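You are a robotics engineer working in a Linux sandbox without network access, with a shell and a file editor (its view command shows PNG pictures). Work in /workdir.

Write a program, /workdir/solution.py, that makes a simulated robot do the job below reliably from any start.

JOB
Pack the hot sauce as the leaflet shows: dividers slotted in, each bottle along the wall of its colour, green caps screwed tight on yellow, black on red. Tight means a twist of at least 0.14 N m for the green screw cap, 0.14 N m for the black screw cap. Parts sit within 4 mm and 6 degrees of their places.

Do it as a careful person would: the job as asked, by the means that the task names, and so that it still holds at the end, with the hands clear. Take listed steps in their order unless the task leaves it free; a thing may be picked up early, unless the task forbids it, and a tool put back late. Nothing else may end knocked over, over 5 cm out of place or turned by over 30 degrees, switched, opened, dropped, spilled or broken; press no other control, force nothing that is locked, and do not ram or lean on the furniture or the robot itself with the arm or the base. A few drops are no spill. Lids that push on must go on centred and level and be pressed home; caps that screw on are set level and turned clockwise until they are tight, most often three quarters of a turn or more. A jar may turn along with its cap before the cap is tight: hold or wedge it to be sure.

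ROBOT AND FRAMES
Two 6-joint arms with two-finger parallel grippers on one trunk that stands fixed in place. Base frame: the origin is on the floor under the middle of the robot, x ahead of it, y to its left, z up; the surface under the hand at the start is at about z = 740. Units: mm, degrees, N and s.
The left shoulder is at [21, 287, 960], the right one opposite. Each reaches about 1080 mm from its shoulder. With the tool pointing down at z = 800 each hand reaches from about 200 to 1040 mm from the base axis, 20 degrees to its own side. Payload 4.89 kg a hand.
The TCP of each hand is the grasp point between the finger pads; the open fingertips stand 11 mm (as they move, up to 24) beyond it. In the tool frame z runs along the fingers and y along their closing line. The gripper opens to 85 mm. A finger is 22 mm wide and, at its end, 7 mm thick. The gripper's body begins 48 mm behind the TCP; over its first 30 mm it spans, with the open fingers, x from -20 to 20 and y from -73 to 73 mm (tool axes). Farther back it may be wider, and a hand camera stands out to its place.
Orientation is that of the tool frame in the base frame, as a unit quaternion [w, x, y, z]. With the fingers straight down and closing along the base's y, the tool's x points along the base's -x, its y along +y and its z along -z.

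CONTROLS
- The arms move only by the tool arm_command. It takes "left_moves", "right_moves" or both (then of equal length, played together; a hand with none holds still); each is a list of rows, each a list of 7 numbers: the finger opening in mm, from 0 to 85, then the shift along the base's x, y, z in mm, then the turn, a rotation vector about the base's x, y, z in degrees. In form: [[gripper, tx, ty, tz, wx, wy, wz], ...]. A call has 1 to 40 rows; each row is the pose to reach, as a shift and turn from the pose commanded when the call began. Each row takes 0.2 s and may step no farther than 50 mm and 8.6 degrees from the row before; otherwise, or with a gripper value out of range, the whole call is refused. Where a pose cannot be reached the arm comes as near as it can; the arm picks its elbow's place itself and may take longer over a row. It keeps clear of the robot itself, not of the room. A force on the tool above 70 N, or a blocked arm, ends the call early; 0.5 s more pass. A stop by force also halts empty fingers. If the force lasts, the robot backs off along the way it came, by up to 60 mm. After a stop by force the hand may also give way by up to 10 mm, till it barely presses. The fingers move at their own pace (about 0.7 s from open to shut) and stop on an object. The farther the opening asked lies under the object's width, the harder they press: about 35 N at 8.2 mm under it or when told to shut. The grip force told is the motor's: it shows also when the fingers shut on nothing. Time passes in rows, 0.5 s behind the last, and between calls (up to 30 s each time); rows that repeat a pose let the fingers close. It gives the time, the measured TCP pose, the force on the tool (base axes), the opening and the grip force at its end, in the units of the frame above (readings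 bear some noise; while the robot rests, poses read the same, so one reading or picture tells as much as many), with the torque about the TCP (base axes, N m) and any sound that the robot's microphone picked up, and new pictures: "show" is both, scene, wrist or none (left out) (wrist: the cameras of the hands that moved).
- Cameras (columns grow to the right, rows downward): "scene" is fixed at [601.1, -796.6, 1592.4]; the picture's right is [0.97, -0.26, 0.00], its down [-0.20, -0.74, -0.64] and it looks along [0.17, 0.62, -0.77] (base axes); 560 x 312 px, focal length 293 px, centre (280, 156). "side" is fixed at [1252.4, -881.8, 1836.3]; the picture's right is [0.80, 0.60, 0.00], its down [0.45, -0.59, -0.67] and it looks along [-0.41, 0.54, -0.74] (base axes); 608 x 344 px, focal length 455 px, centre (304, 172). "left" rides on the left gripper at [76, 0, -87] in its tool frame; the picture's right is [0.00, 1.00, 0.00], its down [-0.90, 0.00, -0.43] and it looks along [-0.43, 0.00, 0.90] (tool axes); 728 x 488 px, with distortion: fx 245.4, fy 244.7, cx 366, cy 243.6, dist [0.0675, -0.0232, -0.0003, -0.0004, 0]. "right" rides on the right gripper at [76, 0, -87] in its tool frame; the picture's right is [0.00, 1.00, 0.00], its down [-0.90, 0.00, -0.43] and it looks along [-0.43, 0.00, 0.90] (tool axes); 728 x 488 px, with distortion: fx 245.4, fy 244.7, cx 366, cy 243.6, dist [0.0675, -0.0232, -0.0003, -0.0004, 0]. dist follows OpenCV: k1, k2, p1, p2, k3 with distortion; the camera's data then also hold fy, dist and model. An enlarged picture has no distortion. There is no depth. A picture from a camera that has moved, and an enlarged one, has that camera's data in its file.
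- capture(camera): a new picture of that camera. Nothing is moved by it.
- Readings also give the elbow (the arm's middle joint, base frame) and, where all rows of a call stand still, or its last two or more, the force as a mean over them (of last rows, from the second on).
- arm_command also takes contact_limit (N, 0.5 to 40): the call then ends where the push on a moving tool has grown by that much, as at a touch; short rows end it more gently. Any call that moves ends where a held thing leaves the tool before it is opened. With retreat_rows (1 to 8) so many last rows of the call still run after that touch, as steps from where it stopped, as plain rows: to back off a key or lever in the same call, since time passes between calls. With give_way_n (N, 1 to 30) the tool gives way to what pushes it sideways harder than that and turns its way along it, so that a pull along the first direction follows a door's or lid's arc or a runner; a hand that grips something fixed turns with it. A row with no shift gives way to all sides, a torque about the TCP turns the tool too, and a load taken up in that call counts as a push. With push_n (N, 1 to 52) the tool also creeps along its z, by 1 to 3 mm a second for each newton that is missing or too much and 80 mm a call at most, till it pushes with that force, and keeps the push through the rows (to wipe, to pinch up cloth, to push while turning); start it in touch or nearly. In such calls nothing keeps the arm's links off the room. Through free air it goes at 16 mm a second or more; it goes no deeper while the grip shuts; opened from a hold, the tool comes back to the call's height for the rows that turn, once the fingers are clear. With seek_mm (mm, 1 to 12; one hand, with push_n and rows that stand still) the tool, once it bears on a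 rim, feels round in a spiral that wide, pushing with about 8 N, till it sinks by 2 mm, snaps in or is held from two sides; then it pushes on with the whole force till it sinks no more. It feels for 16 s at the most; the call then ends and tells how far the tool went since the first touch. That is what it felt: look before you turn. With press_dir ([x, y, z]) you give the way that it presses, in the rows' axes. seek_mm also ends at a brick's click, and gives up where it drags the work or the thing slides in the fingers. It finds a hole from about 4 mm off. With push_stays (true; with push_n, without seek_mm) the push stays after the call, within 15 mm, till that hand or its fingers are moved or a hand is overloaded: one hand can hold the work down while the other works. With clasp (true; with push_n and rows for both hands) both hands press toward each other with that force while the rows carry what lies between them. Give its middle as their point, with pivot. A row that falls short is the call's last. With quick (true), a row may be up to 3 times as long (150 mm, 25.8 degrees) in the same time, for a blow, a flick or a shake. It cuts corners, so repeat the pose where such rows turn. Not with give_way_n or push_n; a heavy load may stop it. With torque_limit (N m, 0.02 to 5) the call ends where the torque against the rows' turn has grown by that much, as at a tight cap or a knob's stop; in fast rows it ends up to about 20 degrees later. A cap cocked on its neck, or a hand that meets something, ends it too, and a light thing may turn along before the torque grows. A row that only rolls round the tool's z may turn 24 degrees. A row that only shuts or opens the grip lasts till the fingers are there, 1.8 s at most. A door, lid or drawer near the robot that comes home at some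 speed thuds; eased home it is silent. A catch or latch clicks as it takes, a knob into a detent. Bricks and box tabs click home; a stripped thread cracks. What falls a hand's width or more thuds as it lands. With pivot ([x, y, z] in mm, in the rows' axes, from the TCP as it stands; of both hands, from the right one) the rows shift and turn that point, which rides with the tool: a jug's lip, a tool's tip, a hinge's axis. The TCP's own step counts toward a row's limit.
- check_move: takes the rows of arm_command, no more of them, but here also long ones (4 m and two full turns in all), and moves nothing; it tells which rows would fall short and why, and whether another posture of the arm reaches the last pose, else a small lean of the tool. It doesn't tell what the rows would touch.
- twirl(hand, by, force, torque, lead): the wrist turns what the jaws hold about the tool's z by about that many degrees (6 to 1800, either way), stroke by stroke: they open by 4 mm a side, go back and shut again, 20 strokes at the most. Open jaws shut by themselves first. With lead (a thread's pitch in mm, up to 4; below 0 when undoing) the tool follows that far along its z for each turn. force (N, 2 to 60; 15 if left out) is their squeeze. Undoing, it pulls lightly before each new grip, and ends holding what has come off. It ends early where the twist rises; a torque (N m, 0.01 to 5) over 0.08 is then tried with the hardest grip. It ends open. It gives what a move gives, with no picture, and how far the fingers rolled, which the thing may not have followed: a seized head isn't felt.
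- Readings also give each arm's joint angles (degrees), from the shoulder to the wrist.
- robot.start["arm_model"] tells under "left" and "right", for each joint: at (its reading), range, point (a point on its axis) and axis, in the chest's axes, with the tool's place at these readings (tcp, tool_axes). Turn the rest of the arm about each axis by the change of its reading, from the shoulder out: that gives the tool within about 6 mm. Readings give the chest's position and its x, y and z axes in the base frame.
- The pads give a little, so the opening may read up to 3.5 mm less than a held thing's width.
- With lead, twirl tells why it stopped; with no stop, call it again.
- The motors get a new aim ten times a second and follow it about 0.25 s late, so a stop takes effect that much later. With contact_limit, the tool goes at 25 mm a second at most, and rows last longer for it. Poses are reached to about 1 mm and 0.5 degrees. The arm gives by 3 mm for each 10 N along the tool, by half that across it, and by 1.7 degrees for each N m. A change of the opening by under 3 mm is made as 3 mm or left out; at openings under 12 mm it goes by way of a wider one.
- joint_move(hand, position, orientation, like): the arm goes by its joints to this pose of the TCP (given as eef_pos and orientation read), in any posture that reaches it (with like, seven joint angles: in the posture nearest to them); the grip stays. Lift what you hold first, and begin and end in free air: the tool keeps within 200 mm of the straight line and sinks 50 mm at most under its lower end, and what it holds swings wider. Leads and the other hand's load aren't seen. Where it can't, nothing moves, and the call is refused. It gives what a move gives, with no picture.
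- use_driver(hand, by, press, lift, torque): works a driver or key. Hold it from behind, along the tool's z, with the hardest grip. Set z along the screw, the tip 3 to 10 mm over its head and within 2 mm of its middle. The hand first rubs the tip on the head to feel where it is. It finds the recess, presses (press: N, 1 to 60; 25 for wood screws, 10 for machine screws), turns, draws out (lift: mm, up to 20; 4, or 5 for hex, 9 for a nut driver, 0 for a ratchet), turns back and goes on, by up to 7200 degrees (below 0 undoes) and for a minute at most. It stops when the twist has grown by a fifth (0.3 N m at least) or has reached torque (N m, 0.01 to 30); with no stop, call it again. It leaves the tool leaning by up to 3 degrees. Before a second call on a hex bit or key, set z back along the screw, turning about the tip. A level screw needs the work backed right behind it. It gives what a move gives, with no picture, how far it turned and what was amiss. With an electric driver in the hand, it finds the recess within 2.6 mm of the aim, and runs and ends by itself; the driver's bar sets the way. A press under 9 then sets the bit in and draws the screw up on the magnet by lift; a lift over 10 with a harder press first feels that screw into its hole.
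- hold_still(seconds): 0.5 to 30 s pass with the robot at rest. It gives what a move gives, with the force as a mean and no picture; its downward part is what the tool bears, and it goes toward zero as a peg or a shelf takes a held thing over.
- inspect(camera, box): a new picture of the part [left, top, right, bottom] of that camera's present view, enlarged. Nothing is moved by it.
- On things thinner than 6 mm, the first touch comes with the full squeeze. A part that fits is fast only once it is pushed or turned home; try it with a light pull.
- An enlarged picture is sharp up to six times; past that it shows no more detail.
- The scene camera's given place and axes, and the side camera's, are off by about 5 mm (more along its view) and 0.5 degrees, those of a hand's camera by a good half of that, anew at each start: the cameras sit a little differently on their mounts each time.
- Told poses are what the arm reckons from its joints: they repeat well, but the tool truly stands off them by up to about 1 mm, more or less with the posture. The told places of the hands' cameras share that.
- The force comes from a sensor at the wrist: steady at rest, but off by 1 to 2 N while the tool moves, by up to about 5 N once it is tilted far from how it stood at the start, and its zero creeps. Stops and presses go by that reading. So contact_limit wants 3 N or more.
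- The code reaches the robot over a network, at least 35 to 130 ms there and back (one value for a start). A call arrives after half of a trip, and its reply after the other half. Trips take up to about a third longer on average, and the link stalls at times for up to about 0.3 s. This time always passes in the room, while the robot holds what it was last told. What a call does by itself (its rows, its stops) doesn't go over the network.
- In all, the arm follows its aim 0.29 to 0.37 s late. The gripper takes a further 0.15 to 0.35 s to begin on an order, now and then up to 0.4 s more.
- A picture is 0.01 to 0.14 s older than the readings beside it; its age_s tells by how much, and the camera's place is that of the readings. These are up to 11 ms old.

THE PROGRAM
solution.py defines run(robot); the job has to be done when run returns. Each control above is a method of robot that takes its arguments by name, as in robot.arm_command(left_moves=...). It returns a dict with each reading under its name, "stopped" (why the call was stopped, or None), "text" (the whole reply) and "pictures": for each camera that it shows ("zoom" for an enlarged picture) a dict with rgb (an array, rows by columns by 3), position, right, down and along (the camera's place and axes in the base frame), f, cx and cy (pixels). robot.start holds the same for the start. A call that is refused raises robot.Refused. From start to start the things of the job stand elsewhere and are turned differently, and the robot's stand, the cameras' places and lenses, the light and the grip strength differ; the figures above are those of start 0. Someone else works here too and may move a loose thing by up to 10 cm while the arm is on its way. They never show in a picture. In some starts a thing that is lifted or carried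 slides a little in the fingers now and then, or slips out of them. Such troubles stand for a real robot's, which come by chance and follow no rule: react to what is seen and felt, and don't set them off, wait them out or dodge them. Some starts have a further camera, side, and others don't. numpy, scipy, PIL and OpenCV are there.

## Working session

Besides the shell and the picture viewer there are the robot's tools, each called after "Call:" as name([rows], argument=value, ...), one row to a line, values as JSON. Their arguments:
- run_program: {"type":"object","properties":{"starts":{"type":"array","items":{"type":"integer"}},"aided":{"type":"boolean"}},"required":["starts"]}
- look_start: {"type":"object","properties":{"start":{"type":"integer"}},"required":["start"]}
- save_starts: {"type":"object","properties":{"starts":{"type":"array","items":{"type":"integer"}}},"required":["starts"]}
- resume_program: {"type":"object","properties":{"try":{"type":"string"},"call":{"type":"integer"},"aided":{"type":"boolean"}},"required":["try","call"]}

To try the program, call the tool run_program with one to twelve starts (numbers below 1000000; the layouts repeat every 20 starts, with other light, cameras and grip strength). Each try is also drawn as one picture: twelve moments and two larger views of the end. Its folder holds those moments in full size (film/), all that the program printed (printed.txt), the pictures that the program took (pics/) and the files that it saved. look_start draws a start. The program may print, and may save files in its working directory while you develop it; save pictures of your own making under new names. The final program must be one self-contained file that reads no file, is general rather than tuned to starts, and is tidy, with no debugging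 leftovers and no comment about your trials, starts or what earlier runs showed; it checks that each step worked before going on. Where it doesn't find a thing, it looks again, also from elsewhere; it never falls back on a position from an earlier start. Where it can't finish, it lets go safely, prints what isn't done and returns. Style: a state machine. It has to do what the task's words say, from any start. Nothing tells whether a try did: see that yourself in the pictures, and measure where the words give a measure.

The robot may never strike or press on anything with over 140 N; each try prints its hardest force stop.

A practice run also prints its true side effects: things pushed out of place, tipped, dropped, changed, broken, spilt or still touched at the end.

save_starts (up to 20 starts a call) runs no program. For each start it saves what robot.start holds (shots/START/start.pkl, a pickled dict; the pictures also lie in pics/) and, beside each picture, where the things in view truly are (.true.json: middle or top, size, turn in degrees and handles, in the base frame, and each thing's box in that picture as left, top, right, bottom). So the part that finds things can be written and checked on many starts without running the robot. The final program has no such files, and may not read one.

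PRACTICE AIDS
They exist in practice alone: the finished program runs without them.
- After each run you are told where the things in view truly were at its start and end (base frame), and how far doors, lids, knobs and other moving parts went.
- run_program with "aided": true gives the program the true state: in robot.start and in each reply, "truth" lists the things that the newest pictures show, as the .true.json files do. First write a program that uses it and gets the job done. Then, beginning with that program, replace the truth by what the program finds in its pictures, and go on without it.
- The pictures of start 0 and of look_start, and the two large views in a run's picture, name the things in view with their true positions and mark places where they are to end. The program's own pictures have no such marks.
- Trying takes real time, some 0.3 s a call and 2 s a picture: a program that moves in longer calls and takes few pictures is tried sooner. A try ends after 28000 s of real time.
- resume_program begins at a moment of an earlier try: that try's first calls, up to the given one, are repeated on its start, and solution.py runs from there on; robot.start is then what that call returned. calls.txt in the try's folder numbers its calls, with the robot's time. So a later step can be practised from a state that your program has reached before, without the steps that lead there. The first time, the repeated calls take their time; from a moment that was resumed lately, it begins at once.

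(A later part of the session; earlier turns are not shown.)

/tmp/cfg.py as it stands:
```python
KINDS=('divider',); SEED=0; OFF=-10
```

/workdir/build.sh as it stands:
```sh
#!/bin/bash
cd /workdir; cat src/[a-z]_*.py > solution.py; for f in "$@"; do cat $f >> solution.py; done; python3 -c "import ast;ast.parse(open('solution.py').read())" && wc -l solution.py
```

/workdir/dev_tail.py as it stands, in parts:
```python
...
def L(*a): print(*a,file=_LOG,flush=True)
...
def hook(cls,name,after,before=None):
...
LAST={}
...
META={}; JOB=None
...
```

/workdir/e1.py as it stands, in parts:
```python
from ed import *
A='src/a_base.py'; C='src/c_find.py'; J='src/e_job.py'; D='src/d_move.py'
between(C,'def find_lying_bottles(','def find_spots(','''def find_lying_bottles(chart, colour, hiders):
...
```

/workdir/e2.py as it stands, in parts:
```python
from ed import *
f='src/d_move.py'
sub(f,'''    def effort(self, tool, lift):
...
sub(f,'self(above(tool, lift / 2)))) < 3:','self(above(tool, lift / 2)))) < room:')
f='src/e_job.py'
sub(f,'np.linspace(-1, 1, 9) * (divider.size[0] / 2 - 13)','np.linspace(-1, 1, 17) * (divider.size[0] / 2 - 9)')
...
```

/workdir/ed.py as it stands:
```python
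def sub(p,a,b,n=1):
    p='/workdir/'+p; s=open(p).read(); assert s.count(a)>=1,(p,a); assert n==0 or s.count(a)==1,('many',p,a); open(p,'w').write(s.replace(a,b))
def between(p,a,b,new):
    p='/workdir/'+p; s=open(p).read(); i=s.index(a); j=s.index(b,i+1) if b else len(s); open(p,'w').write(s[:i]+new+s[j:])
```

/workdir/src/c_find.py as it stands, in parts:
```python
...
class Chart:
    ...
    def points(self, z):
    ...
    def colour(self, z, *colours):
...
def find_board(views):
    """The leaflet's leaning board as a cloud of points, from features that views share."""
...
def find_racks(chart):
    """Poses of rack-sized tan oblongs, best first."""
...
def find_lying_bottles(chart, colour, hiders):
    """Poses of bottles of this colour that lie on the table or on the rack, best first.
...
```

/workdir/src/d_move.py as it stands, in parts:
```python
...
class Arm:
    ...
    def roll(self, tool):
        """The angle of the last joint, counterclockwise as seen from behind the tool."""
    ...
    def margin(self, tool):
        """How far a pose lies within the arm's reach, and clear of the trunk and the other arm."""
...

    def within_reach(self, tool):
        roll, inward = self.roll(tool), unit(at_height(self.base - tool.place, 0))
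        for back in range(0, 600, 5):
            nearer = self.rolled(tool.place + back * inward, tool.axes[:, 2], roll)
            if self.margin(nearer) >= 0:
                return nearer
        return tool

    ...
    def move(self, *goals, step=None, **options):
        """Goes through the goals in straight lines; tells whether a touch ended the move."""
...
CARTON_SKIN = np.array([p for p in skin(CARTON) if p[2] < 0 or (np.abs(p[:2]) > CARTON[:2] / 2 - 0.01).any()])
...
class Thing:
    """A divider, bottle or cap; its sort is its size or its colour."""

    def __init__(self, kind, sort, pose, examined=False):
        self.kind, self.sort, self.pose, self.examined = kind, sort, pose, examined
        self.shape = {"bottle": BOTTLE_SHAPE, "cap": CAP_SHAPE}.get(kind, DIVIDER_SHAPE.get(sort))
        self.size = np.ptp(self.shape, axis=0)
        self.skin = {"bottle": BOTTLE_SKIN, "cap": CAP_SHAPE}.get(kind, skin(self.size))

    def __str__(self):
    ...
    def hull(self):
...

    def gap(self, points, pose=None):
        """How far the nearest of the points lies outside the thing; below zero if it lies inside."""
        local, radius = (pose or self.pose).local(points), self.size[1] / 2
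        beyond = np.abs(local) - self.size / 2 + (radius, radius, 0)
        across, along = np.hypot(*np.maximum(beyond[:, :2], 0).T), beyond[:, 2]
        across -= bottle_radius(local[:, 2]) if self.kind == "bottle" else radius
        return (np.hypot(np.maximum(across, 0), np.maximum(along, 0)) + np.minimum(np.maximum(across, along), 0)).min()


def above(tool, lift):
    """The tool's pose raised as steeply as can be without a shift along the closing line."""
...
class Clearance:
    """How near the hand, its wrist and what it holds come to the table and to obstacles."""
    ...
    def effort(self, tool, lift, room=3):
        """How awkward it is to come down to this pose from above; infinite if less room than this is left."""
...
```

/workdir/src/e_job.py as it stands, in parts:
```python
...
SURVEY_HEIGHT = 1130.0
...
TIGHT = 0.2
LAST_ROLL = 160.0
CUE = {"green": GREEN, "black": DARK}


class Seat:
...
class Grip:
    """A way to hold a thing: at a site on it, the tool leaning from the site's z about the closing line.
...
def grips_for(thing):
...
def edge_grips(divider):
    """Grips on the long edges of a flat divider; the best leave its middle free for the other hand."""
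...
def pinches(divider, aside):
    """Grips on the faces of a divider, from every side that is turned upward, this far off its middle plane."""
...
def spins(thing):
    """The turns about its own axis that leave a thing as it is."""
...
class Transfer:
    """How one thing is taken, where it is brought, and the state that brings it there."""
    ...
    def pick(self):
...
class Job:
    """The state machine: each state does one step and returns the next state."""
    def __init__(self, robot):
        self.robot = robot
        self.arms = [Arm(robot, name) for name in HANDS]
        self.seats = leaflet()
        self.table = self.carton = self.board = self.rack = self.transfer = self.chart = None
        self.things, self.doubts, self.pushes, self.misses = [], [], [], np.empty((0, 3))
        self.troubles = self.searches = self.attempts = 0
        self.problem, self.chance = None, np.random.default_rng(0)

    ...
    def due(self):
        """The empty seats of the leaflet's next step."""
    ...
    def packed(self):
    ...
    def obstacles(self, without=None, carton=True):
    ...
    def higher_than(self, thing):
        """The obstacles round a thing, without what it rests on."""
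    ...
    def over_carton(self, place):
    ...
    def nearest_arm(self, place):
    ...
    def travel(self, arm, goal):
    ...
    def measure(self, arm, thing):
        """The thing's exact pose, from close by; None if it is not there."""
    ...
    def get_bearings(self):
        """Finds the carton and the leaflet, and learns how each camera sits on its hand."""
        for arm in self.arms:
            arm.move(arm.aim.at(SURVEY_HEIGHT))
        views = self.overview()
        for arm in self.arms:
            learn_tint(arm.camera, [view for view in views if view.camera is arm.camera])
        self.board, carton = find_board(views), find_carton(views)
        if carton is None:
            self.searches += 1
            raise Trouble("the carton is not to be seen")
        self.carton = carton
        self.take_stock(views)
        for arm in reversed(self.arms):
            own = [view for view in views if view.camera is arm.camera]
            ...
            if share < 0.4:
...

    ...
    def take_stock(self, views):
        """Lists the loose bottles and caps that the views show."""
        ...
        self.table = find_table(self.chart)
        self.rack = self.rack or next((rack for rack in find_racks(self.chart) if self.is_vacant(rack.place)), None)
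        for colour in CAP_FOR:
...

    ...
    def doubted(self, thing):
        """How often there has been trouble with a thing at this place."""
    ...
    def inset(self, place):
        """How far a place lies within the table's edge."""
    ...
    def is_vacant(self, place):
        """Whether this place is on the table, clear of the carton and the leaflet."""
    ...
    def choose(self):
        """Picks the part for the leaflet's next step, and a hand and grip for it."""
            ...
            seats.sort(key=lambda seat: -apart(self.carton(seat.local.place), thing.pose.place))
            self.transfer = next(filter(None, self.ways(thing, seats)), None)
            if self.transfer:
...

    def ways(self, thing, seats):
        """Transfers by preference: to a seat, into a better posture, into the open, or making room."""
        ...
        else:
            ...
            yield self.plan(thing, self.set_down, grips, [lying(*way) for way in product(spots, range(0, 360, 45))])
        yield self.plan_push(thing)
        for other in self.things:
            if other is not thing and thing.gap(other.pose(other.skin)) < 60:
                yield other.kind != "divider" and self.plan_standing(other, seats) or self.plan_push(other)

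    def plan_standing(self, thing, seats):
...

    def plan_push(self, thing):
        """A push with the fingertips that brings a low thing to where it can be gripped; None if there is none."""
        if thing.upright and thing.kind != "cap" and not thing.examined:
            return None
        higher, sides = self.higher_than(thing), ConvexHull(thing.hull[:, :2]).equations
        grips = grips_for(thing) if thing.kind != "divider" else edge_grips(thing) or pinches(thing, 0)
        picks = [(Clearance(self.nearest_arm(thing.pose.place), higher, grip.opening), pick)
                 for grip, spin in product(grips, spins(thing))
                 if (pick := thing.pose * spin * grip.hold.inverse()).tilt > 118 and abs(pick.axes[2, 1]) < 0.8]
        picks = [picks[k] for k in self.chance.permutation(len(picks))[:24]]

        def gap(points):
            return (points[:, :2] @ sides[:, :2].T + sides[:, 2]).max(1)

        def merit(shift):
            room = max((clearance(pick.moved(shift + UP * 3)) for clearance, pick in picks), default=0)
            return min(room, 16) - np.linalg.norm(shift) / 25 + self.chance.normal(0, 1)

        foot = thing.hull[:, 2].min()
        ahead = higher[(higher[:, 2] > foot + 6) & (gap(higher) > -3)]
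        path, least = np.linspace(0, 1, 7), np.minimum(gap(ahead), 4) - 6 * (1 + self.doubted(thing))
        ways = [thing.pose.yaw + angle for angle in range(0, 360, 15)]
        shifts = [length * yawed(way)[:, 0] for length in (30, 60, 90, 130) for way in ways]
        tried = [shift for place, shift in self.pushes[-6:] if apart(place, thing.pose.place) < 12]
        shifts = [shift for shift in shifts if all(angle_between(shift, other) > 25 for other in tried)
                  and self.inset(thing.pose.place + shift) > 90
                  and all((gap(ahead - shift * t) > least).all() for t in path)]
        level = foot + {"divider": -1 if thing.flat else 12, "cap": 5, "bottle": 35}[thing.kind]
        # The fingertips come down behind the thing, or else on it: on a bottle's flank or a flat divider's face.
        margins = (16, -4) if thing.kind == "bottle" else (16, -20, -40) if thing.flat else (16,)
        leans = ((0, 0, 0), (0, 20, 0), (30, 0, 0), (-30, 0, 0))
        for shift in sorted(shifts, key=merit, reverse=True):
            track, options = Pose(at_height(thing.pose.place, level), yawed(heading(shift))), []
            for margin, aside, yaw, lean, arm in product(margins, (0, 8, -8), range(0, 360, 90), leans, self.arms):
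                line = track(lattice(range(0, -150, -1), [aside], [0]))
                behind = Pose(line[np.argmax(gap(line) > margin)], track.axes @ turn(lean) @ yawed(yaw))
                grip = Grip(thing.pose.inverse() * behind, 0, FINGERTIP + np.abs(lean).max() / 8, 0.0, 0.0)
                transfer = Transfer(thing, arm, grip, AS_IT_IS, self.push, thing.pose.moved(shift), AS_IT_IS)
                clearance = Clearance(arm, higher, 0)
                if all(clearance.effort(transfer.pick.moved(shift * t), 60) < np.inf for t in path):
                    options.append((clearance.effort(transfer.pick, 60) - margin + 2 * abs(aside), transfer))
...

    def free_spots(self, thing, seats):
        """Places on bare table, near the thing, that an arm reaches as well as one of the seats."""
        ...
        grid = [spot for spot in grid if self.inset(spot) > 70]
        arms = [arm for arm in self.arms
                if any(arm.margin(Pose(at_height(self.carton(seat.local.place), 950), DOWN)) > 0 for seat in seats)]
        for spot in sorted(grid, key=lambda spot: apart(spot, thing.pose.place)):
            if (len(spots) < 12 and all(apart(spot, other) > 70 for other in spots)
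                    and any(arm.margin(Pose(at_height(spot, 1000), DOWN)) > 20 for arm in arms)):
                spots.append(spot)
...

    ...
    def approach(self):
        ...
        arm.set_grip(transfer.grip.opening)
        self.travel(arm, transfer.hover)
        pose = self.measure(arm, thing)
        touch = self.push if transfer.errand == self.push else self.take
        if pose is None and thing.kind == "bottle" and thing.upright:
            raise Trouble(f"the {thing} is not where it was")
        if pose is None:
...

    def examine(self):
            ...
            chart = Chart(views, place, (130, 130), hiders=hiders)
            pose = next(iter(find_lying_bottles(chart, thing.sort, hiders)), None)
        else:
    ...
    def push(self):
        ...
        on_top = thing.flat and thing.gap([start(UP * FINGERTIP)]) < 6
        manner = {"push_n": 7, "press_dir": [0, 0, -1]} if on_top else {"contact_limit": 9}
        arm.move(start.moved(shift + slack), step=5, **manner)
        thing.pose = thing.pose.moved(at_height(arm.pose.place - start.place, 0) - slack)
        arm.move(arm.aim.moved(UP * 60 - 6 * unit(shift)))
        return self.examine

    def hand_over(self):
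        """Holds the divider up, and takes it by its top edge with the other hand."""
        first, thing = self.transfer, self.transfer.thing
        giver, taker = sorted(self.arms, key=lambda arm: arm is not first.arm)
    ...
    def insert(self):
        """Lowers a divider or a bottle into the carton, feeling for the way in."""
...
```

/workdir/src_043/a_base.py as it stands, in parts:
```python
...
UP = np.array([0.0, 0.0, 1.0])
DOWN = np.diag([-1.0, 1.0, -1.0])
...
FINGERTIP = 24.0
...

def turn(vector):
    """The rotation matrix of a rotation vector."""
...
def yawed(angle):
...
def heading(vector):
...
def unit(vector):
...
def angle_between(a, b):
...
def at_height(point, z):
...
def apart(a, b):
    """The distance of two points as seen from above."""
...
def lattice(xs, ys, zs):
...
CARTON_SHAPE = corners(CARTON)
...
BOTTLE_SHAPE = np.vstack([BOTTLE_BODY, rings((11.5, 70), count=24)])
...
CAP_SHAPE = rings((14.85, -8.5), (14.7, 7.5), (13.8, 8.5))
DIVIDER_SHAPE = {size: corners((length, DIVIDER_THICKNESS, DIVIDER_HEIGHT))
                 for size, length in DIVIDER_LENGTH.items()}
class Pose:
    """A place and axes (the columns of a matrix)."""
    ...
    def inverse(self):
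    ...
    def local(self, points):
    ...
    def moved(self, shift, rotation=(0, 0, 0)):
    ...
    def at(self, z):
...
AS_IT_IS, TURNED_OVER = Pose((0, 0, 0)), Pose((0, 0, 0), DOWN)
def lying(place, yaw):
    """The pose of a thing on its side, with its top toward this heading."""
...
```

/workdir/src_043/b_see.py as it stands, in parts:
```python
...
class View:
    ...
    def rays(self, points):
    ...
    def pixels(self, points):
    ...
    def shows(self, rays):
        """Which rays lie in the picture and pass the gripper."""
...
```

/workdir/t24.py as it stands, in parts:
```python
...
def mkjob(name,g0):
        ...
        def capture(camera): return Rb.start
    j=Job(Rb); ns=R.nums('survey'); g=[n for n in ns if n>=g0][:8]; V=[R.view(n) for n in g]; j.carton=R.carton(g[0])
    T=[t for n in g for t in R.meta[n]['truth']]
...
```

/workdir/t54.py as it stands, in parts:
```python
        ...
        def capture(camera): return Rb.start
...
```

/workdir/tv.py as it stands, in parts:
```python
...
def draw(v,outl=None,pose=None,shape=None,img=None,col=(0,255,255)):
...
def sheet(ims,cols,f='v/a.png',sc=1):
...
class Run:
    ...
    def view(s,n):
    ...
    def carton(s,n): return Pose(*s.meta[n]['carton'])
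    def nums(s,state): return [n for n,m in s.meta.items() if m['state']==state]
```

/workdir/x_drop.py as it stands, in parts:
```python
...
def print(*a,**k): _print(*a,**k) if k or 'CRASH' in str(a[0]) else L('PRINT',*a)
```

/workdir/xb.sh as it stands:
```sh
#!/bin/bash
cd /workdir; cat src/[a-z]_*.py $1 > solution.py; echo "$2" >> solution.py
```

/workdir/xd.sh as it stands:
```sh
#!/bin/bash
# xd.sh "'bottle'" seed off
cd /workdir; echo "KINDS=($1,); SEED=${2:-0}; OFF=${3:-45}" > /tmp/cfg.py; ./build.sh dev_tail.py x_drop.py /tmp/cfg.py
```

```bash
cd /workdir && cat > t64.py <<'EOF'
from t24 import *
j=mkjob('052_start51',346); R=Run('052_start51'); th=[t for t in j.things if t.sort=='black'][0]; print(th.pose.place,j.carton.local(th.pose.place),[str(s) for s in j.due()])
print('board near',cdist([th.pose.place],j.board).min(), j.board.min(0),j.board.max(0))
seats=j.due()
for pose in (th.pose,th.pose*TURNED_OVER):
  th.pose=pose;t0=time.time()
  for w in j.ways(th,seats):
    print(w and (w.errand.__name__,w.arm.name,round(180-w.pick.tilt),w.goal.place.round(),round(w.goal.tilt)),end='; ')
  print(round(time.time()-t0))
th.pose=th.pose*TURNED_OVER
higher=j.higher_than(th)
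for arm in j.arms:
  cl=Clearance(arm,higher,45); out=[]
  for g in [Grip(AS_IT_IS,l,b,45,29.4) for l,b in ((0,18),(15,20.3),(-15,20.3),(30,23),(-30,23),(45,25),(-45,25))]:
    P=[th.pose*s*g.hold.inverse() for s in spins(th)]
    b=max(P,key=lambda p:min(cl(p),arm.margin(p))); out.append((round(180-b.tilt),round(cl(b)),round(arm.margin(b)),round(arm.margin(above(b,40)))))
  print(arm.name,out)
pickle.dump(None,open('/tmp/x','wb'))
V=[R.view(n) for n in R.nums('survey') if n>=346][:8]
ims=[]
for v in V:
    if v.shows(v.rays(th.pose.place)):
        c=v.pixels(th.pose.place).astype(int); im=draw(v,None,th.pose,CAP_SHAPE); im=cv2.copyMakeBorder(im,80,80,80,80,0); ims.append(cv2.resize(im[c[1]:c[1]+160,c[0]:c[0]+160],None,fx=2,fy=2))
sheet(ims[:6],3)
EOF
python3 t64.py
```

```text
[910.  -16.5 748.5] [-98.55 -63.8  -28.5 ] ['black cap']
board near 38.690770801756585 [ 946.78 -424.93  737.41] [1116.7    24.25 1024.49]
None; None; None; 10
None; None; None; 11
left [(0, 0, -35, -39), (15, 0, 9, 7), (15, 0, 23, 21), (30, 0, 19, 17), (30, 0, 71, 71), (45, 0, 35, 36), (45, 0, 35, 36)]
right [(0, 0, -21, -24), (15, 0, 0, -2), (15, 0, 39, 37), (30, 0, 15, 14), (30, 0, 95, 95), (45, 0, 130, 134), (45, 0, 130, 134)]
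```

```bash
cd /workdir && cat > t65.py <<'EOF'
from t24 import *
j=mkjob('052_start51',346); R=Run('052_start51'); th=[t for t in j.things if t.sort=='black'][0]
G=[Grip(AS_IT_IS,l,b,38,29.4) for l,b in ((0,18),(15,20.3),(-15,20.3),(30,23),(-30,23),(45,25),(-45,25))]
def rep(tag):
  higher=j.higher_than(th)
  for arm in j.arms:
    cl=Clearance(arm,higher,38); out=[]
    for g in G:
      P=[th.pose*s*g.hold.inverse() for s in spins(th)]; P=[p for p in P if arm.margin(p)>0 and abs(arm.roll(p))<165]
      out.append(round(max([cl(p) for p in P],default=-1)))
    print(tag,arm.name,out)
rep('all'); b=j.board; j.board=None; rep('noboard'); j.board=b
c=j.carton
for sh in ((-45,0,0),(0,-45,0),(-32,-32,0),(-90,0,0)):
    j.carton=c.moved(sh); rep(str(sh))
j.carton=c
V=[R.view(n) for n in R.nums('survey') if n>=346][:8]
ims=[]
for v in (V[2],V[6]):
    im=draw(v,None,th.pose,CAP_SHAPE); im=draw(v,None,AS_IT_IS,j.board,im,(255,0,255)); ims.append(im)
sheet(ims,2,sc=0.9)
EOF
python3 t65.py
```

```text
all left [-1, 0, 0, 0, 0, 0, 0]
all right [-1, 0, 0, 0, 0, 0, 0]
noboard left [-1, 0, 0, 0, 0, 0, 0]
noboard right [-1, 0, 0, 0, 0, 0, 0]
(-45, 0, 0) left [-1, 11, 3, 0, 0, 3, 0]
(-45, 0, 0) right [-1, 9, 3, 0, 0, 0, 0]
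(0, -45, 0) left [-1, 7, 7, 10, 10, 17, 0]
(0, -45, 0) right [-1, 0, 0, 1, 1, 0, 0]
(-32, -32, 0) left [-1, 7, 7, 10, 10, 14, 0]
(-32, -32, 0) right [-1, 9, 1, 0, 0, 0, 0]
(-90, 0, 0) left [-1, 25, 16, 16, 16, 17, 2]
(-90, 0, 0) right [-1, 25, 16, 10, 10, 11, 6]
```

View /workdir/v/a.png

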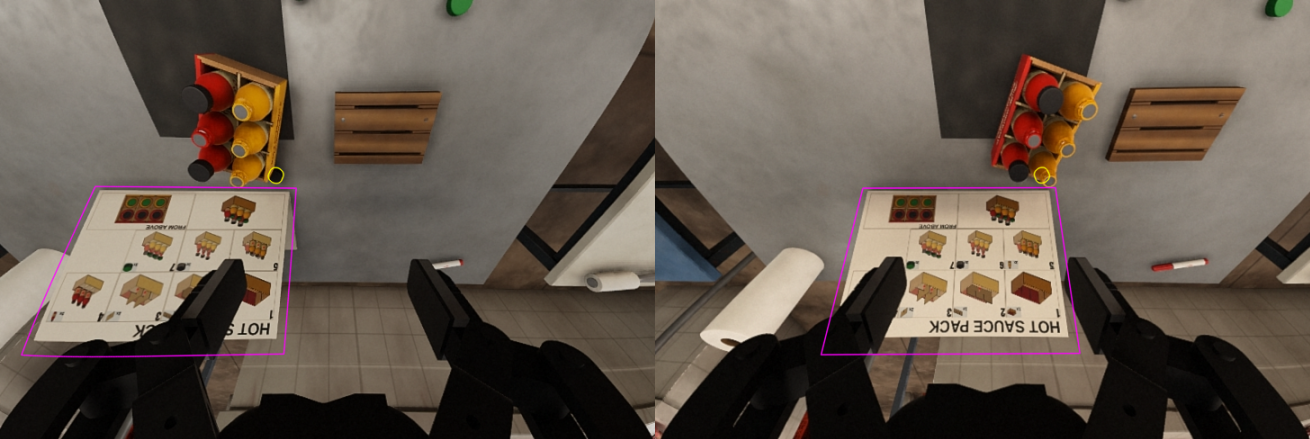

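```bash
cd /workdir && cp -r src src_052 && cat > /tmp/p2.py <<'EOF'
import sys; sys.path.insert(0,'/workdir')
from ed import *
sub('src/d_move.py','''    """A divider, bottle or cap; its sort is its size or its colour."""''','''    """A divider, a bottle, a cap or the carton; its sort is its size or its colour."""''')
sub('src/d_move.py','''{"bottle": BOTTLE_SHAPE, "cap": CAP_SHAPE}.get(kind, DIVIDER_SHAPE.get(sort))''','''DIVIDER_SHAPE.get(sort, {"bottle": BOTTLE_SHAPE, "cap": CAP_SHAPE}.get(kind, CARTON_SHAPE))''')
sub('src/d_move.py','''    def within_reach(self, tool):''','''    def reaches(self, place, z, margin=0):
        """Whether the tool can point straight down at this height above a place."""
        return self.margin(Pose(at_height(place, z), DOWN)) > margin

    def within_reach(self, tool):''')
sub('src/e_job.py','''        arms = [arm for arm in self.arms
                if any(arm.margin(Pose(at_height(self.carton(seat.local.place), 950), DOWN)) > 0 for seat in seats)]
''','''        arms = [arm for arm in self.arms if any(arm.reaches(self.carton(seat.local.place), 950) for seat in seats)]
''')
sub('src/e_job.py','''any(arm.margin(Pose(at_height(spot, 1000), DOWN)) > 20 for arm in arms)''','''any(arm.reaches(spot, 1000, 20) for arm in arms)''')
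sub('src/e_job.py','''self.table = self.carton = self.board = self.rack = self.transfer = self.chart = None''','''self.table = self.carton = self.carton_home = self.board = self.rack = self.transfer = self.chart = None''')
sub('src/e_job.py','''        self.carton = carton
        self.take_stock(views)''','''        self.carton, self.carton_home = carton, carton.place
        self.take_stock(views)''')
sub('src/e_job.py','''        yield self.plan_push(thing)
        for other in self.things:
            if other is not thing and thing.gap(other.pose(other.skin)) < 60:
                yield other.kind != "divider" and self.plan_standing(other, seats) or self.plan_push(other)
''','''        if self.doubted(thing) > 1:
            yield self.plan_shift(thing)
        yield self.plan_push(thing)
        for other in self.things:
            if other is not thing and thing.gap(other.pose(other.skin)) < 60:
                yield other.kind != "divider" and self.plan_standing(other, seats) or self.plan_push(other)
        yield self.plan_shift(thing)
''')
between('src/e_job.py','''    def plan_push(self, thing):''','''    def free_spots(''','''    def plan_push(self, thing):
        """A push with the fingertips that brings a low thing to where it can be gripped; None if there is none."""
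        if thing.upright and thing.kind != "cap" and not thing.examined:
            return None
        higher = self.higher_than(thing)
        grips = grips_for(thing) if thing.kind != "divider" else edge_grips(thing) or pinches(thing, 0)
        picks = [(Clearance(self.nearest_arm(thing.pose.place), higher, grip.opening), pick)
                 for grip, spin in product(grips, spins(thing))
                 if (pick := thing.pose * spin * grip.hold.inverse()).tilt > 118 and abs(pick.axes[2, 1]) < 0.8]
        picks = [picks[k] for k in self.chance.permutation(len(picks))[:24]]

        def merit(shift):
            room = max((clearance(pick.moved(shift + UP * 3)) for clearance, pick in picks), default=0)
            return min(room, 16) - np.linalg.norm(shift) / 25 + self.chance.normal(0, 1)

        ahead = higher[(higher[:, 2] > thing.hull[:, 2].min() + 6) & (thing.aside(higher) > -3)]
        least = np.minimum(thing.aside(ahead), 4) - 6 * (1 + self.doubted(thing))
        ways = [thing.pose.yaw + angle for angle in range(0, 360, 15)]
        shifts = [length * yawed(way)[:, 0] for length in (30, 60, 90, 130) for way in ways]
        tried = [shift for place, shift in self.pushes[-6:] if apart(place, thing.pose.place) < 12]
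        shifts = [shift for shift in shifts if all(angle_between(shift, other) > 25 for other in tried)
                  and self.inset(thing.pose.place + shift) > 90
                  and all((thing.aside(ahead - shift * t) > least).all() for t in ALONG)]
        shifts.sort(key=merit, reverse=True)
        return first_of(self.pushing(thing, shift, higher) for shift in shifts)

    def plan_shift(self, thing):
        """A short push that takes the carton away from a thing beside it; None if there is none."""
        carton, walls = Thing("carton", "sauce", self.carton), self.carton(CARTON_SKIN)
        around, gap = self.obstacles(carton=False), thing.gap(walls)
        if gap > 40 or self.over_carton(thing.pose.place):
            return None
        cells = [self.carton(seat.local.place) for seat in self.seats if not seat.filled]
        shifts = [CARTON_SHIFT * self.carton.axes @ yawed(way)[:, 0] for way in range(0, 360, 90)]
        shifts = [shift for shift in shifts if thing.gap(walls + shift) > gap + 10
                  and cdist(walls + shift, around).min() > 5
                  and apart(self.carton.place + shift, self.carton_home) < CARTON_SHIFT + 8
                  and all(any(arm.reaches(cell + shift, 950) for arm in self.arms) for cell in cells)]
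        shifts.sort(key=lambda shift: -thing.gap(walls + shift))
        load = [part.pose(part.skin) for part in self.packed()]
        return first_of(self.pushing(carton, shift, np.vstack([around, walls + shift, *[
            points + 0.7 * shift for points in load]])) for shift in shifts)

    def pushing(self, thing, shift, obstacles):
        """The least awkward way to push a thing along by this much; None if there is none."""
        height = {"divider": -1 if thing.flat else 12, "cap": 5, "bottle": 35, "carton": 40}[thing.kind]
        track = Pose(at_height(thing.pose.place, thing.hull[:, 2].min() + height), yawed(heading(shift)))
        # The fingertips come down behind the thing, or else on it: on a bottle's flank or a flat divider's face.
        margins = (16, -4) if thing.kind == "bottle" else (16, -20, -40) if thing.flat else (16,)
        leans = ((0, 0, 0), (0, -25 if thing.kind == "carton" else 20, 0), (30, 0, 0), (-30, 0, 0))
        options = []
        for margin, aside, yaw, lean, arm in product(margins, (0, 8, -8), range(0, 360, 90), leans, self.arms):
            line = track(lattice(range(0, -150, -1), [aside], [0]))
            behind = Pose(line[np.argmax(thing.aside(line) > margin)], track.axes @ turn(lean) @ yawed(yaw))
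            grip = Grip(thing.pose.inverse() * behind, 0, FINGERTIP + np.abs(lean).max() / 8, 0.0, 0.0)
            transfer = Transfer(thing, arm, grip, AS_IT_IS, self.push, thing.pose.moved(shift), AS_IT_IS)
            clearance = Clearance(arm, obstacles, 0)
            if all(clearance.effort(transfer.pick.moved(shift * t), 60) < np.inf for t in ALONG):
                options.append((clearance.effort(transfer.pick, 60) - margin + 2 * abs(aside), transfer))
        return min(options, key=itemgetter(0), default=(0, None))[1]

''')
sub('src/d_move.py','''    def gap(self, points, pose=None):''','''    def aside(self, points):
        """How far each point lies outside the thing's outline, as seen from above."""
        sides = ConvexHull(self.hull[:, :2]).equations
        return (points[:, :2] @ sides[:, :2].T + sides[:, 2]).max(1)

    def gap(self, points, pose=None):''')
sub('src/e_job.py','''LAST_ROLL = 160.0
''','''LAST_ROLL = 160.0
CARTON_SHIFT = 38.0
ALONG = np.linspace(0, 1, 7)
''')
sub('src/e_job.py','''self.transfer = next(filter(None, self.ways(thing, seats)), None)''','''self.transfer = first_of(self.ways(thing, seats))''')
sub('src/e_job.py','''pose = next(iter(find_lying_bottles(chart, thing.sort, hiders)), None)''','''pose = first_of(find_lying_bottles(chart, thing.sort, hiders))''')
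sub('src/e_job.py','''next((rack for rack in find_racks(self.chart) if self.is_vacant(rack.place)), None)''','''first_of(rack for rack in find_racks(self.chart) if self.is_vacant(rack.place))''')
sub('src/a_base.py','''def turn(vector):''','''def first_of(options):
    """The first of the options that is something; None if there is none."""
    return next(filter(None, options), None)


def turn(vector):''')
sub('src/e_job.py','''        self.travel(arm, transfer.hover)
        pose = self.measure(arm, thing)
''','''        self.travel(arm, transfer.hover)
        if thing.kind == "carton":
            return self.push
        pose = self.measure(arm, thing)
''')
sub('src/e_job.py','''        manner = {"push_n": 7, "press_dir": [0, 0, -1]} if on_top else {"contact_limit": 9}
''','''        limit = 25 if thing.kind == "carton" else 9
        manner = {"push_n": 7, "press_dir": [0, 0, -1]} if on_top else {"contact_limit": limit}
''')
sub('src/e_job.py','''        arm.move(arm.aim.moved(UP * 60 - 6 * unit(shift)))
        return self.examine
''','''        arm.move(arm.aim.moved(UP * 60 - 6 * unit(shift)))
        if thing.kind != "carton":
            return self.examine
        self.carton = thing.pose
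        return self.survey
''')
sub('t24.py','j.carton=R.carton(g[0])','j.carton=R.carton(g[0]); j.carton_home=j.carton.place')
EOF
python3 /tmp/p2.py && ./build.sh && awk 'length>120{print FILENAME": "FNR": "length}' src/*.py; cat > t66.py <<'EOF'
from t24 import *
j=mkjob('052_start51',346); th=[t for t in j.things if t.sort=='black'][0]
for k in range(2):
  t0=time.time(); w=None
  for x in j.ways(th,j.due()):
    print(x and (str(x.thing),x.errand.__name__,x.arm.name,round(180-x.pick.tilt),x.pick.place.round(),x.goal.place.round(),round(x.goal.tilt)),end='; '); w=w or x
  print(round(time.time()-t0))
  if w and w.thing.kind=='carton': j.carton=w.goal
th.pose=th.pose*TURNED_OVER
for x in j.ways(th,j.due()): print(x and (str(x.thing),x.errand.__name__,x.arm.name,round(180-x.pick.tilt),x.pick.place.round(),x.goal.place.round(),round(x.goal.tilt)),end='; ')
EOF
python3 t66.py
```

```text
1874 solution.py
None; None; None; ('sauce carton', 'push', 'left', 25, array([822.,  32., 808.]), array([787., -86., 777.]), 0); 11
None; ('black cap', 'set_down', 'left', 15, array([909., -11., 768.]), array([670., 130., 748.]), 0); ('black cap', 'push', 'left', 20, array([908., -39., 770.]), array([902.,  12., 748.]), 0); None; 5
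None; ('black cap', 'set_down', 'left', 45, array([901.,  -1., 766.]), array([670., 130., 755.]), 90); ('black cap', 'push', 'left', 20, array([924., -34., 770.]), array([858.,  13., 748.]), 180); None; 
```

```bash
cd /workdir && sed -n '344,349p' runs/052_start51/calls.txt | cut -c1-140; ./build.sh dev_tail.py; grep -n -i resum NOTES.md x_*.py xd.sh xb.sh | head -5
```

```text
344 674.9 s arm_command
345 679.9 s arm_command
346 681.3 s arm_command
347 683.2 s arm_command
348 687.8 s arm_command
349 687.9 s capture
1957 solution.py
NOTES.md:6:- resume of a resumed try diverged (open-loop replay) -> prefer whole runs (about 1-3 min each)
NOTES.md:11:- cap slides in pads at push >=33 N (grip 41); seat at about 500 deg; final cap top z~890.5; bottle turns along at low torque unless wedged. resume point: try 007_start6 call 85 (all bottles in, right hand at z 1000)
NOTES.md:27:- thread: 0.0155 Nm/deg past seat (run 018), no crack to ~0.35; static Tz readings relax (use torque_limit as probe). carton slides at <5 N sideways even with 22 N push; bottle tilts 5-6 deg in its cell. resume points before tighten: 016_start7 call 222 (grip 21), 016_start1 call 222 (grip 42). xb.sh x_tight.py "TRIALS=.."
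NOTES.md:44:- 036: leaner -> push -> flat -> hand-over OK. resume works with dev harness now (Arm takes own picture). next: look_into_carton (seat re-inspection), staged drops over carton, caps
```

```bash
cd /workdir && cat > x_res.py <<'EOF'

def _fill(j,*a):
    if LAST.get('state')!='get_bearings': return
    T=PX.r.capture(camera='scene').get('truth')+PX.truth+[t for m in META.values() for t in m['truth']]
    for se in j.seats: se.filled=any(se.kind in t['name'] and np.linalg.norm(j.carton(se.local.place)-t['centre'])<12 for t in T)
    L('   filled',sum(s.filled for s in j.seats))
hook(Job,'take_stock',None,_fill)
EOF
./build.sh dev_tail.py x_res.py
```

```text
1964 solution.py
```

Call:
resume_program(try="052_start51", call=346, aided=true)

```text
start 51: the program ran to its end; ended at 1157 s after 227 calls; force stops 0; side effects: none; picture: runs/053_start51/film.png
truly, at the start (base frame, mm): sauce carton middle [799.0, -50.0, 777.0], turned 164.0 degrees; long divider middle [857.0, 200.0, 776.0], turned -90.0 degrees; short divider middle [815.0, 200.0, 776.0], turned -90.0 degrees; short divider middle [773.0, 200.0, 776.0], turned -90.0 degrees; yellow sauce bottle middle [638.0, -339.0, 810.0], turned 137.0 degrees; yellow sauce bottle middle [586.0, -243.0, 810.0], turned 34.0 degrees; yellow sauce bottle middle [886.0, -351.0, 810.0], turned -113.0 degrees; red sauce bottle middle [982.0, -459.0, 810.0], turned 179.0 degrees; red sauce bottle middle [685.0, -437.0, 810.0], turned 167.0 degrees; red sauce bottle middle [548.0, -403.0, 810.0], turned 127.0 degrees; green screw cap middle [627.0, 55.0, 748.0], turned -88.0 degrees; green screw cap middle [571.0, -477.0, 748.0], turned 112.0 degrees; green screw cap middle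 [643.0, 282.0, 748.0], turned -108.0 degrees; black screw cap middle [572.0, 71.0, 748.0], turned -91.0 degrees; black screw cap middle [907.0, -170.0, 748.0], turned 174.0 degrees; black screw cap middle [973.0, 150.0, 748.0], turned 160.0 degrees
truly, at the end (base frame, mm): sauce carton middle [788.0, -86.0, 777.0], turned 163.0 degrees; long divider middle [788.0, -87.0, 779.0], turned -17.0 degrees; short divider middle [812.0, -94.0, 779.0], turned -107.0 degrees; short divider middle [763.0, -79.0, 779.0], turned -107.0 degrees; yellow sauce bottle middle [796.0, -63.0, 817.0], turned 120.0 degrees; yellow sauce bottle middle [843.0, -76.0, 817.0], turned 12.0 degrees; yellow sauce bottle middle [747.0, -48.0, 817.0], turned -134.0 degrees; red sauce bottle middle [733.0, -96.0, 817.0], turned 172.0 degrees; red sauce bottle middle [827.0, -126.0, 817.0], turned 171.0 degrees; red sauce bottle middle [781.0, -111.0, 817.0], turned 44.0 degrees; green screw cap middle [843.0, -76.0, 882.0], turned -150.0 degrees; green screw cap middle [747.0, -48.0, 882.0], turned 114.0 degrees; green screw cap middle [796.0, -63.0, 882.0], turned -173.0 degrees; black screw cap middle [827.0, -126.0, 882.0], turned -146.0 degrees; black screw cap middle [733.0, -96.0, 882.0], turned 151.0 degrees; black screw cap middle [781.0, -111.0, 882.0], turned 132.0 degrees
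Trouble: the left arm was held up
Trouble: the left arm was held up
Trouble: the left arm was held up
Trouble: the left arm was held up
The hot sauce is packed.
```

```bash
cd /workdir; grep -v "   pic" runs/053_start51/log.txt | cut -c1-210 | sed -n 1,75p
```

```text
[2 t0 p2 cpu1] get_bearings 
[3 t683 p2 cpu1] recover the left arm was held up
[3 t683 p2 cpu1] get_bearings 
[4 t684 p2 cpu1] recover the left arm was held up
[4 t684 p2 cpu1] get_bearings 
[5 t685 p2 cpu1] recover the left arm was held up
[5 t685 p2 cpu1] get_bearings 
[6 t686 p2 cpu1] recover the left arm was held up
[6 t686 p2 cpu1] get_bearings 
   filled 11
   filled 11
[48 t770 p18 cpu18] find_dividers 
   carton [798.  -50.6 777.1] 163.5 things ['green cap [625.  55. 748.] 0', 'green cap [ 570. -475.  748.] 0', 'green cap [642. 282. 748.] 0', 'black cap [910. -17. 748.] 0']
[48 t770 p18 cpu18] look_into_carton 
[48 t770 p18 cpu18] choose 
   plan sauce carton [798.  -50.6 777.1] left lean 25 roll 84 -> push (array([787.2, -87.1, 777.1]), 0)
[48 t770 p18 cpu27] approach 
   held 0.0 17 [ 0.1 -0.6 -0.6]
[50 t790 p18 cpu27] push 
   feel False at [822.7  31.8 807.7] above goal 0.0
   pushed [-10.8 -36.4   0. ] to [788.7 -83.7 777.1]
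[54 t799 p18 cpu27] survey 
[72 t825 p26 cpu35] find_dividers 
   carton [787.1 -83.7 777.1] 163.4 things ['green cap [625.  55. 748.] 0', 'green cap [ 570. -475.  748.] 0', 'green cap [642. 282. 748.] 0', 'black cap [910. -18. 748.] 0']
[72 t825 p26 cpu35] look_into_carton 
[72 t825 p26 cpu35] choose 
   plan black cap [909.5 -17.5 748.5] left lean 20 roll -116 -> push (array([888.3,   3.7, 748.5]), 0)
[72 t825 p26 cpu38] approach 
   held 0.0 16 [ 0.2 -0.2 -0.1]
   measure black cap 0.81 (array([ 1. , -0.1,  0. ]), 'err [-0.5  0.4  0.5] yaw 64.0 ttilt 0')
[77 t848 p27 cpu38] push 
   feel True at [918.5 -38.  776.2] above goal 6.3
   pushed [-22.2  21.3   0. ] to [887.7   4.4 748.5]
[81 t856 p27 cpu38] examine 
   examined [887.    7.7 748.5] 0 err [-0.   0.7  0.5] yaw 76.0 ttilt 0
[89 t871 p31 cpu39] choose 
   plan black cap [887.    7.7 748.5] left lean 15 roll -67 -> set_down (array([670. , 130. , 748.5]), 0)
[89 t871 p31 cpu42] approach 
   measure black cap 1.0 (array([ 0.2, -0.2,  0. ]), 'err [0.2 0.5 0.5] yaw 76.0 ttilt 0')
[93 t882 p32 cpu42] take 
   feel False at [887.   12.1 768. ] above goal -0.1
   held 29.7 21 [ 0.1 -0.5 -0.9]
[97 t889 p32 cpu42] set_down 
   feel True at [665.9 131.  768. ] above goal 8.0
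[101 t898 p32 cpu42] choose 
   plan black cap [670.  130.  748.5] right lean 0 roll -3 -> set_on [  0.   25.5 105. ]
[101 t898 p32 cpu42] approach 
   measure black cap 0.98 (array([-0.7,  0.3,  0. ]), 'err [-0.7  0.3  0.5] yaw 0.0 ttilt 0')
[106 t911 p33 cpu43] take 
   feel False at [668.8 130.5 766.3] above goal -0.2
   held 29.0 20 [-0.2  0.9 -0.3]
[110 t918 p33 cpu43] set_on 
   inhand 0.86 [-1.4  0.  -0.7] err [-0.8  0.3 -0. ] yaw 29.9 ttilt 1
   feel True at [ 782.6 -108.1  904.1] above goal 7.7
[116 t929 p35 cpu43] screw 
   twist (320, 20) {'push_n': 10, 'torque_limit': 0.12} -> 320 False z 901.3 F [-0.5  1.2  9.9] Tz 0.030
   feel False at [ 780.6 -108.   900. ] above goal -0.1
   held 29.7 21 [-1.2  1.3  0.3]
   twist (200, 20) {'push_n': 10, 'torque_limit': 0.08} -> 200 False z 898.2 F [ 1.  -0.3  8.4] Tz 0.030
[125 t955 p35 cpu43] tighten 
   press F [-4.8  0.1 13.3] at [ 790.8 -110.7  892.6] Tz 0.010
   twist (130, 5) {'torque_limit': 0.2} -> 35 True z 892.3 F [-1.6 -1.   0.8] Tz 0.000
   carton 0.95 err [-1.2  1.4  0.1] yaw 0.5 ttilt 0
[131 t964 p36 cpu43] check_seat 
   in sight black cap True
[132 t964 p37 cpu43] choose 
   plan green cap [625.   55.  748.5] right lean 0 roll 0 -> set_on [-51.  -25.5 105. ]
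[132 t964 p37 cpu43] approach 
   measure green cap 0.94 (array([0.5, 1. , 0. ]), 'err [-1.5  1.   0.5] yaw 88.0 ttilt 0')
[135 t969 p38 cpu43] take 
   feel False at [626.2  56.1 765.6] above goal -0.9
   held 29.7 21 [-0.5  0.8  0.2]
[139 t976 p38 cpu43] set_on 
   inhand 0.72 [-0.9  0.  -1.5] err [-1.2  1.1  0.9] yaw -61.7 ttilt 0
   feel True at [844.4 -74.2 903.5] above goal 7.9
```

```bash
cd /workdir && python3 - <<'EOF'
from ed import *
sub('src/e_job.py','arm.move(arm.aim.at(SURVEY_HEIGHT))','arm.move(arm.within_reach(arm.aim.at(SURVEY_HEIGHT)))')
EOF
./build.sh; cat > t67.py <<'EOF'
from t24 import *
import copy
def base(name):
    R=Run(name); s=int(name.split('start')[1])%20
    class Rb:
        start=pickle.load(open(f'shots/{s}/start.pkl','rb'))
        def capture(camera): return Rb.start
    j=Job(Rb); g=R.nums('get_bearings')[:8]; V=[R.view(n) for n in g]; j.carton=R.carton(R.nums('find_dividers')[0]); j.carton_home=j.carton.place
    j.board=find_board(V); j.take_stock(V); return j
def chain(j,th):
    steps=[]
    for k in range(7):
        try: st=j.choose()
        except Trouble: steps.append('X'); 
        else:
            t=j.transfer; n=t.errand.__name__
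            if n in('set_on','insert','hand_over'): return steps+['ok']
            steps.append(t.thing.kind[:3]+'.'+n[:4])
            if n=='push': j.pushes.append((t.thing.pose.place,t.goal.place-t.thing.pose.place))
            t.thing.pose=t.goal
            if t.thing.kind=='carton': j.carton=t.goal
        if steps[-3:]==['X']*3: break
    return steps+['FAIL']
if __name__=='__main__':
  rng=np.random.default_rng(int(sys.argv[1]))
  for s in sys.argv[2:]:
    j=base('052_start'+s); c=j.carton; greens=[t for t in j.things if t.kind=='cap' and t.sort=='green']
    for se in j.seats: se.filled=se.kind!='cap'
    for se in j.seats[9:11]: se.filled=True
    for x,y in ((1,0.6),(1,-0.6),(-1,0.6),(-1,-0.6),(0.7,1),(0,1),(-0.7,1),(0.7,-1),(0,-1),(-0.7,-1)):
        g=17+rng.uniform(0,14); p=c((x*83+g*x*(abs(x)==1),y*57.5+g*y*(abs(y)==1),0)); k=rng.integers(3)
        pose=[Pose(at_height(p,748.5)),Pose(at_height(p,748.5),DOWN),lying(at_height(p,755),rng.uniform(0,360))][k]
        th=Thing('cap','black',pose,True); j.carton=c; j.things=[copy.copy(t) for t in greens]+[th]; j.doubts=[];j.pushes=[];j.attempts=0
        t0=time.time(); r=chain(j,th); print(s,p[:2].round(),'UIL'[k],' '.join(r),round(time.time()-t0),flush=True)
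EOF
export OMP_NUM_THREADS=1 OPENBLAS_NUM_THREADS=1; (timeout 560 python3 t67.py 1 51 40 45 48 50 > /tmp/a.txt 2>&1 &); timeout 560 python3 t67.py 2 41 44 47 46 49 > /tmp/b.txt 2>&1; sleep 1; cat /tmp/a.txt /tmp/b.txt | awk '{print $(NF-1)}' | sort | uniq -c; grep -h "FAIL\|car\.\|X\|Error" /tmp/a.txt /tmp/b.txt
```

```text
1874 solution.py
      4 FAIL
     89 ok
51 [ 891. -112.] U X X cap.push X X X FAIL 79
51 [911. -46.] L X X X FAIL 47
50 [735. 191.] L cap.push X X X FAIL 92
44 [803.   3.] I X X cap.push X X X FAIL 138
```

```bash
cd /workdir && ./build.sh && grep -n "#" solution.py | grep -v "# -----" ; grep -n "open(\|print(" solution.py; cp solution.py cand_054.py; ls runs/052_start40
```

```text
1874 solution.py
93:# Convex shapes about each thing's middle.
921:        # Each box of the hand: x from, x to, half width, z from, z to.
1518:        # The fingertips come down behind the thing, or else on it: on a bottle's flank or a flat divider's face.
1717:        # The fingers that hold a short divider stop just above the long one; it drops the rest of the way.
1824:        print("Trouble:", self.problem)
1868:        print(f"Not done: {', '.join(undone)} ({self.problem})." if undone else "The hot sauce is packed.")
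calls.txt
film
film.png
log.txt
meta.pkl
pics
printed.txt
solution.py
```

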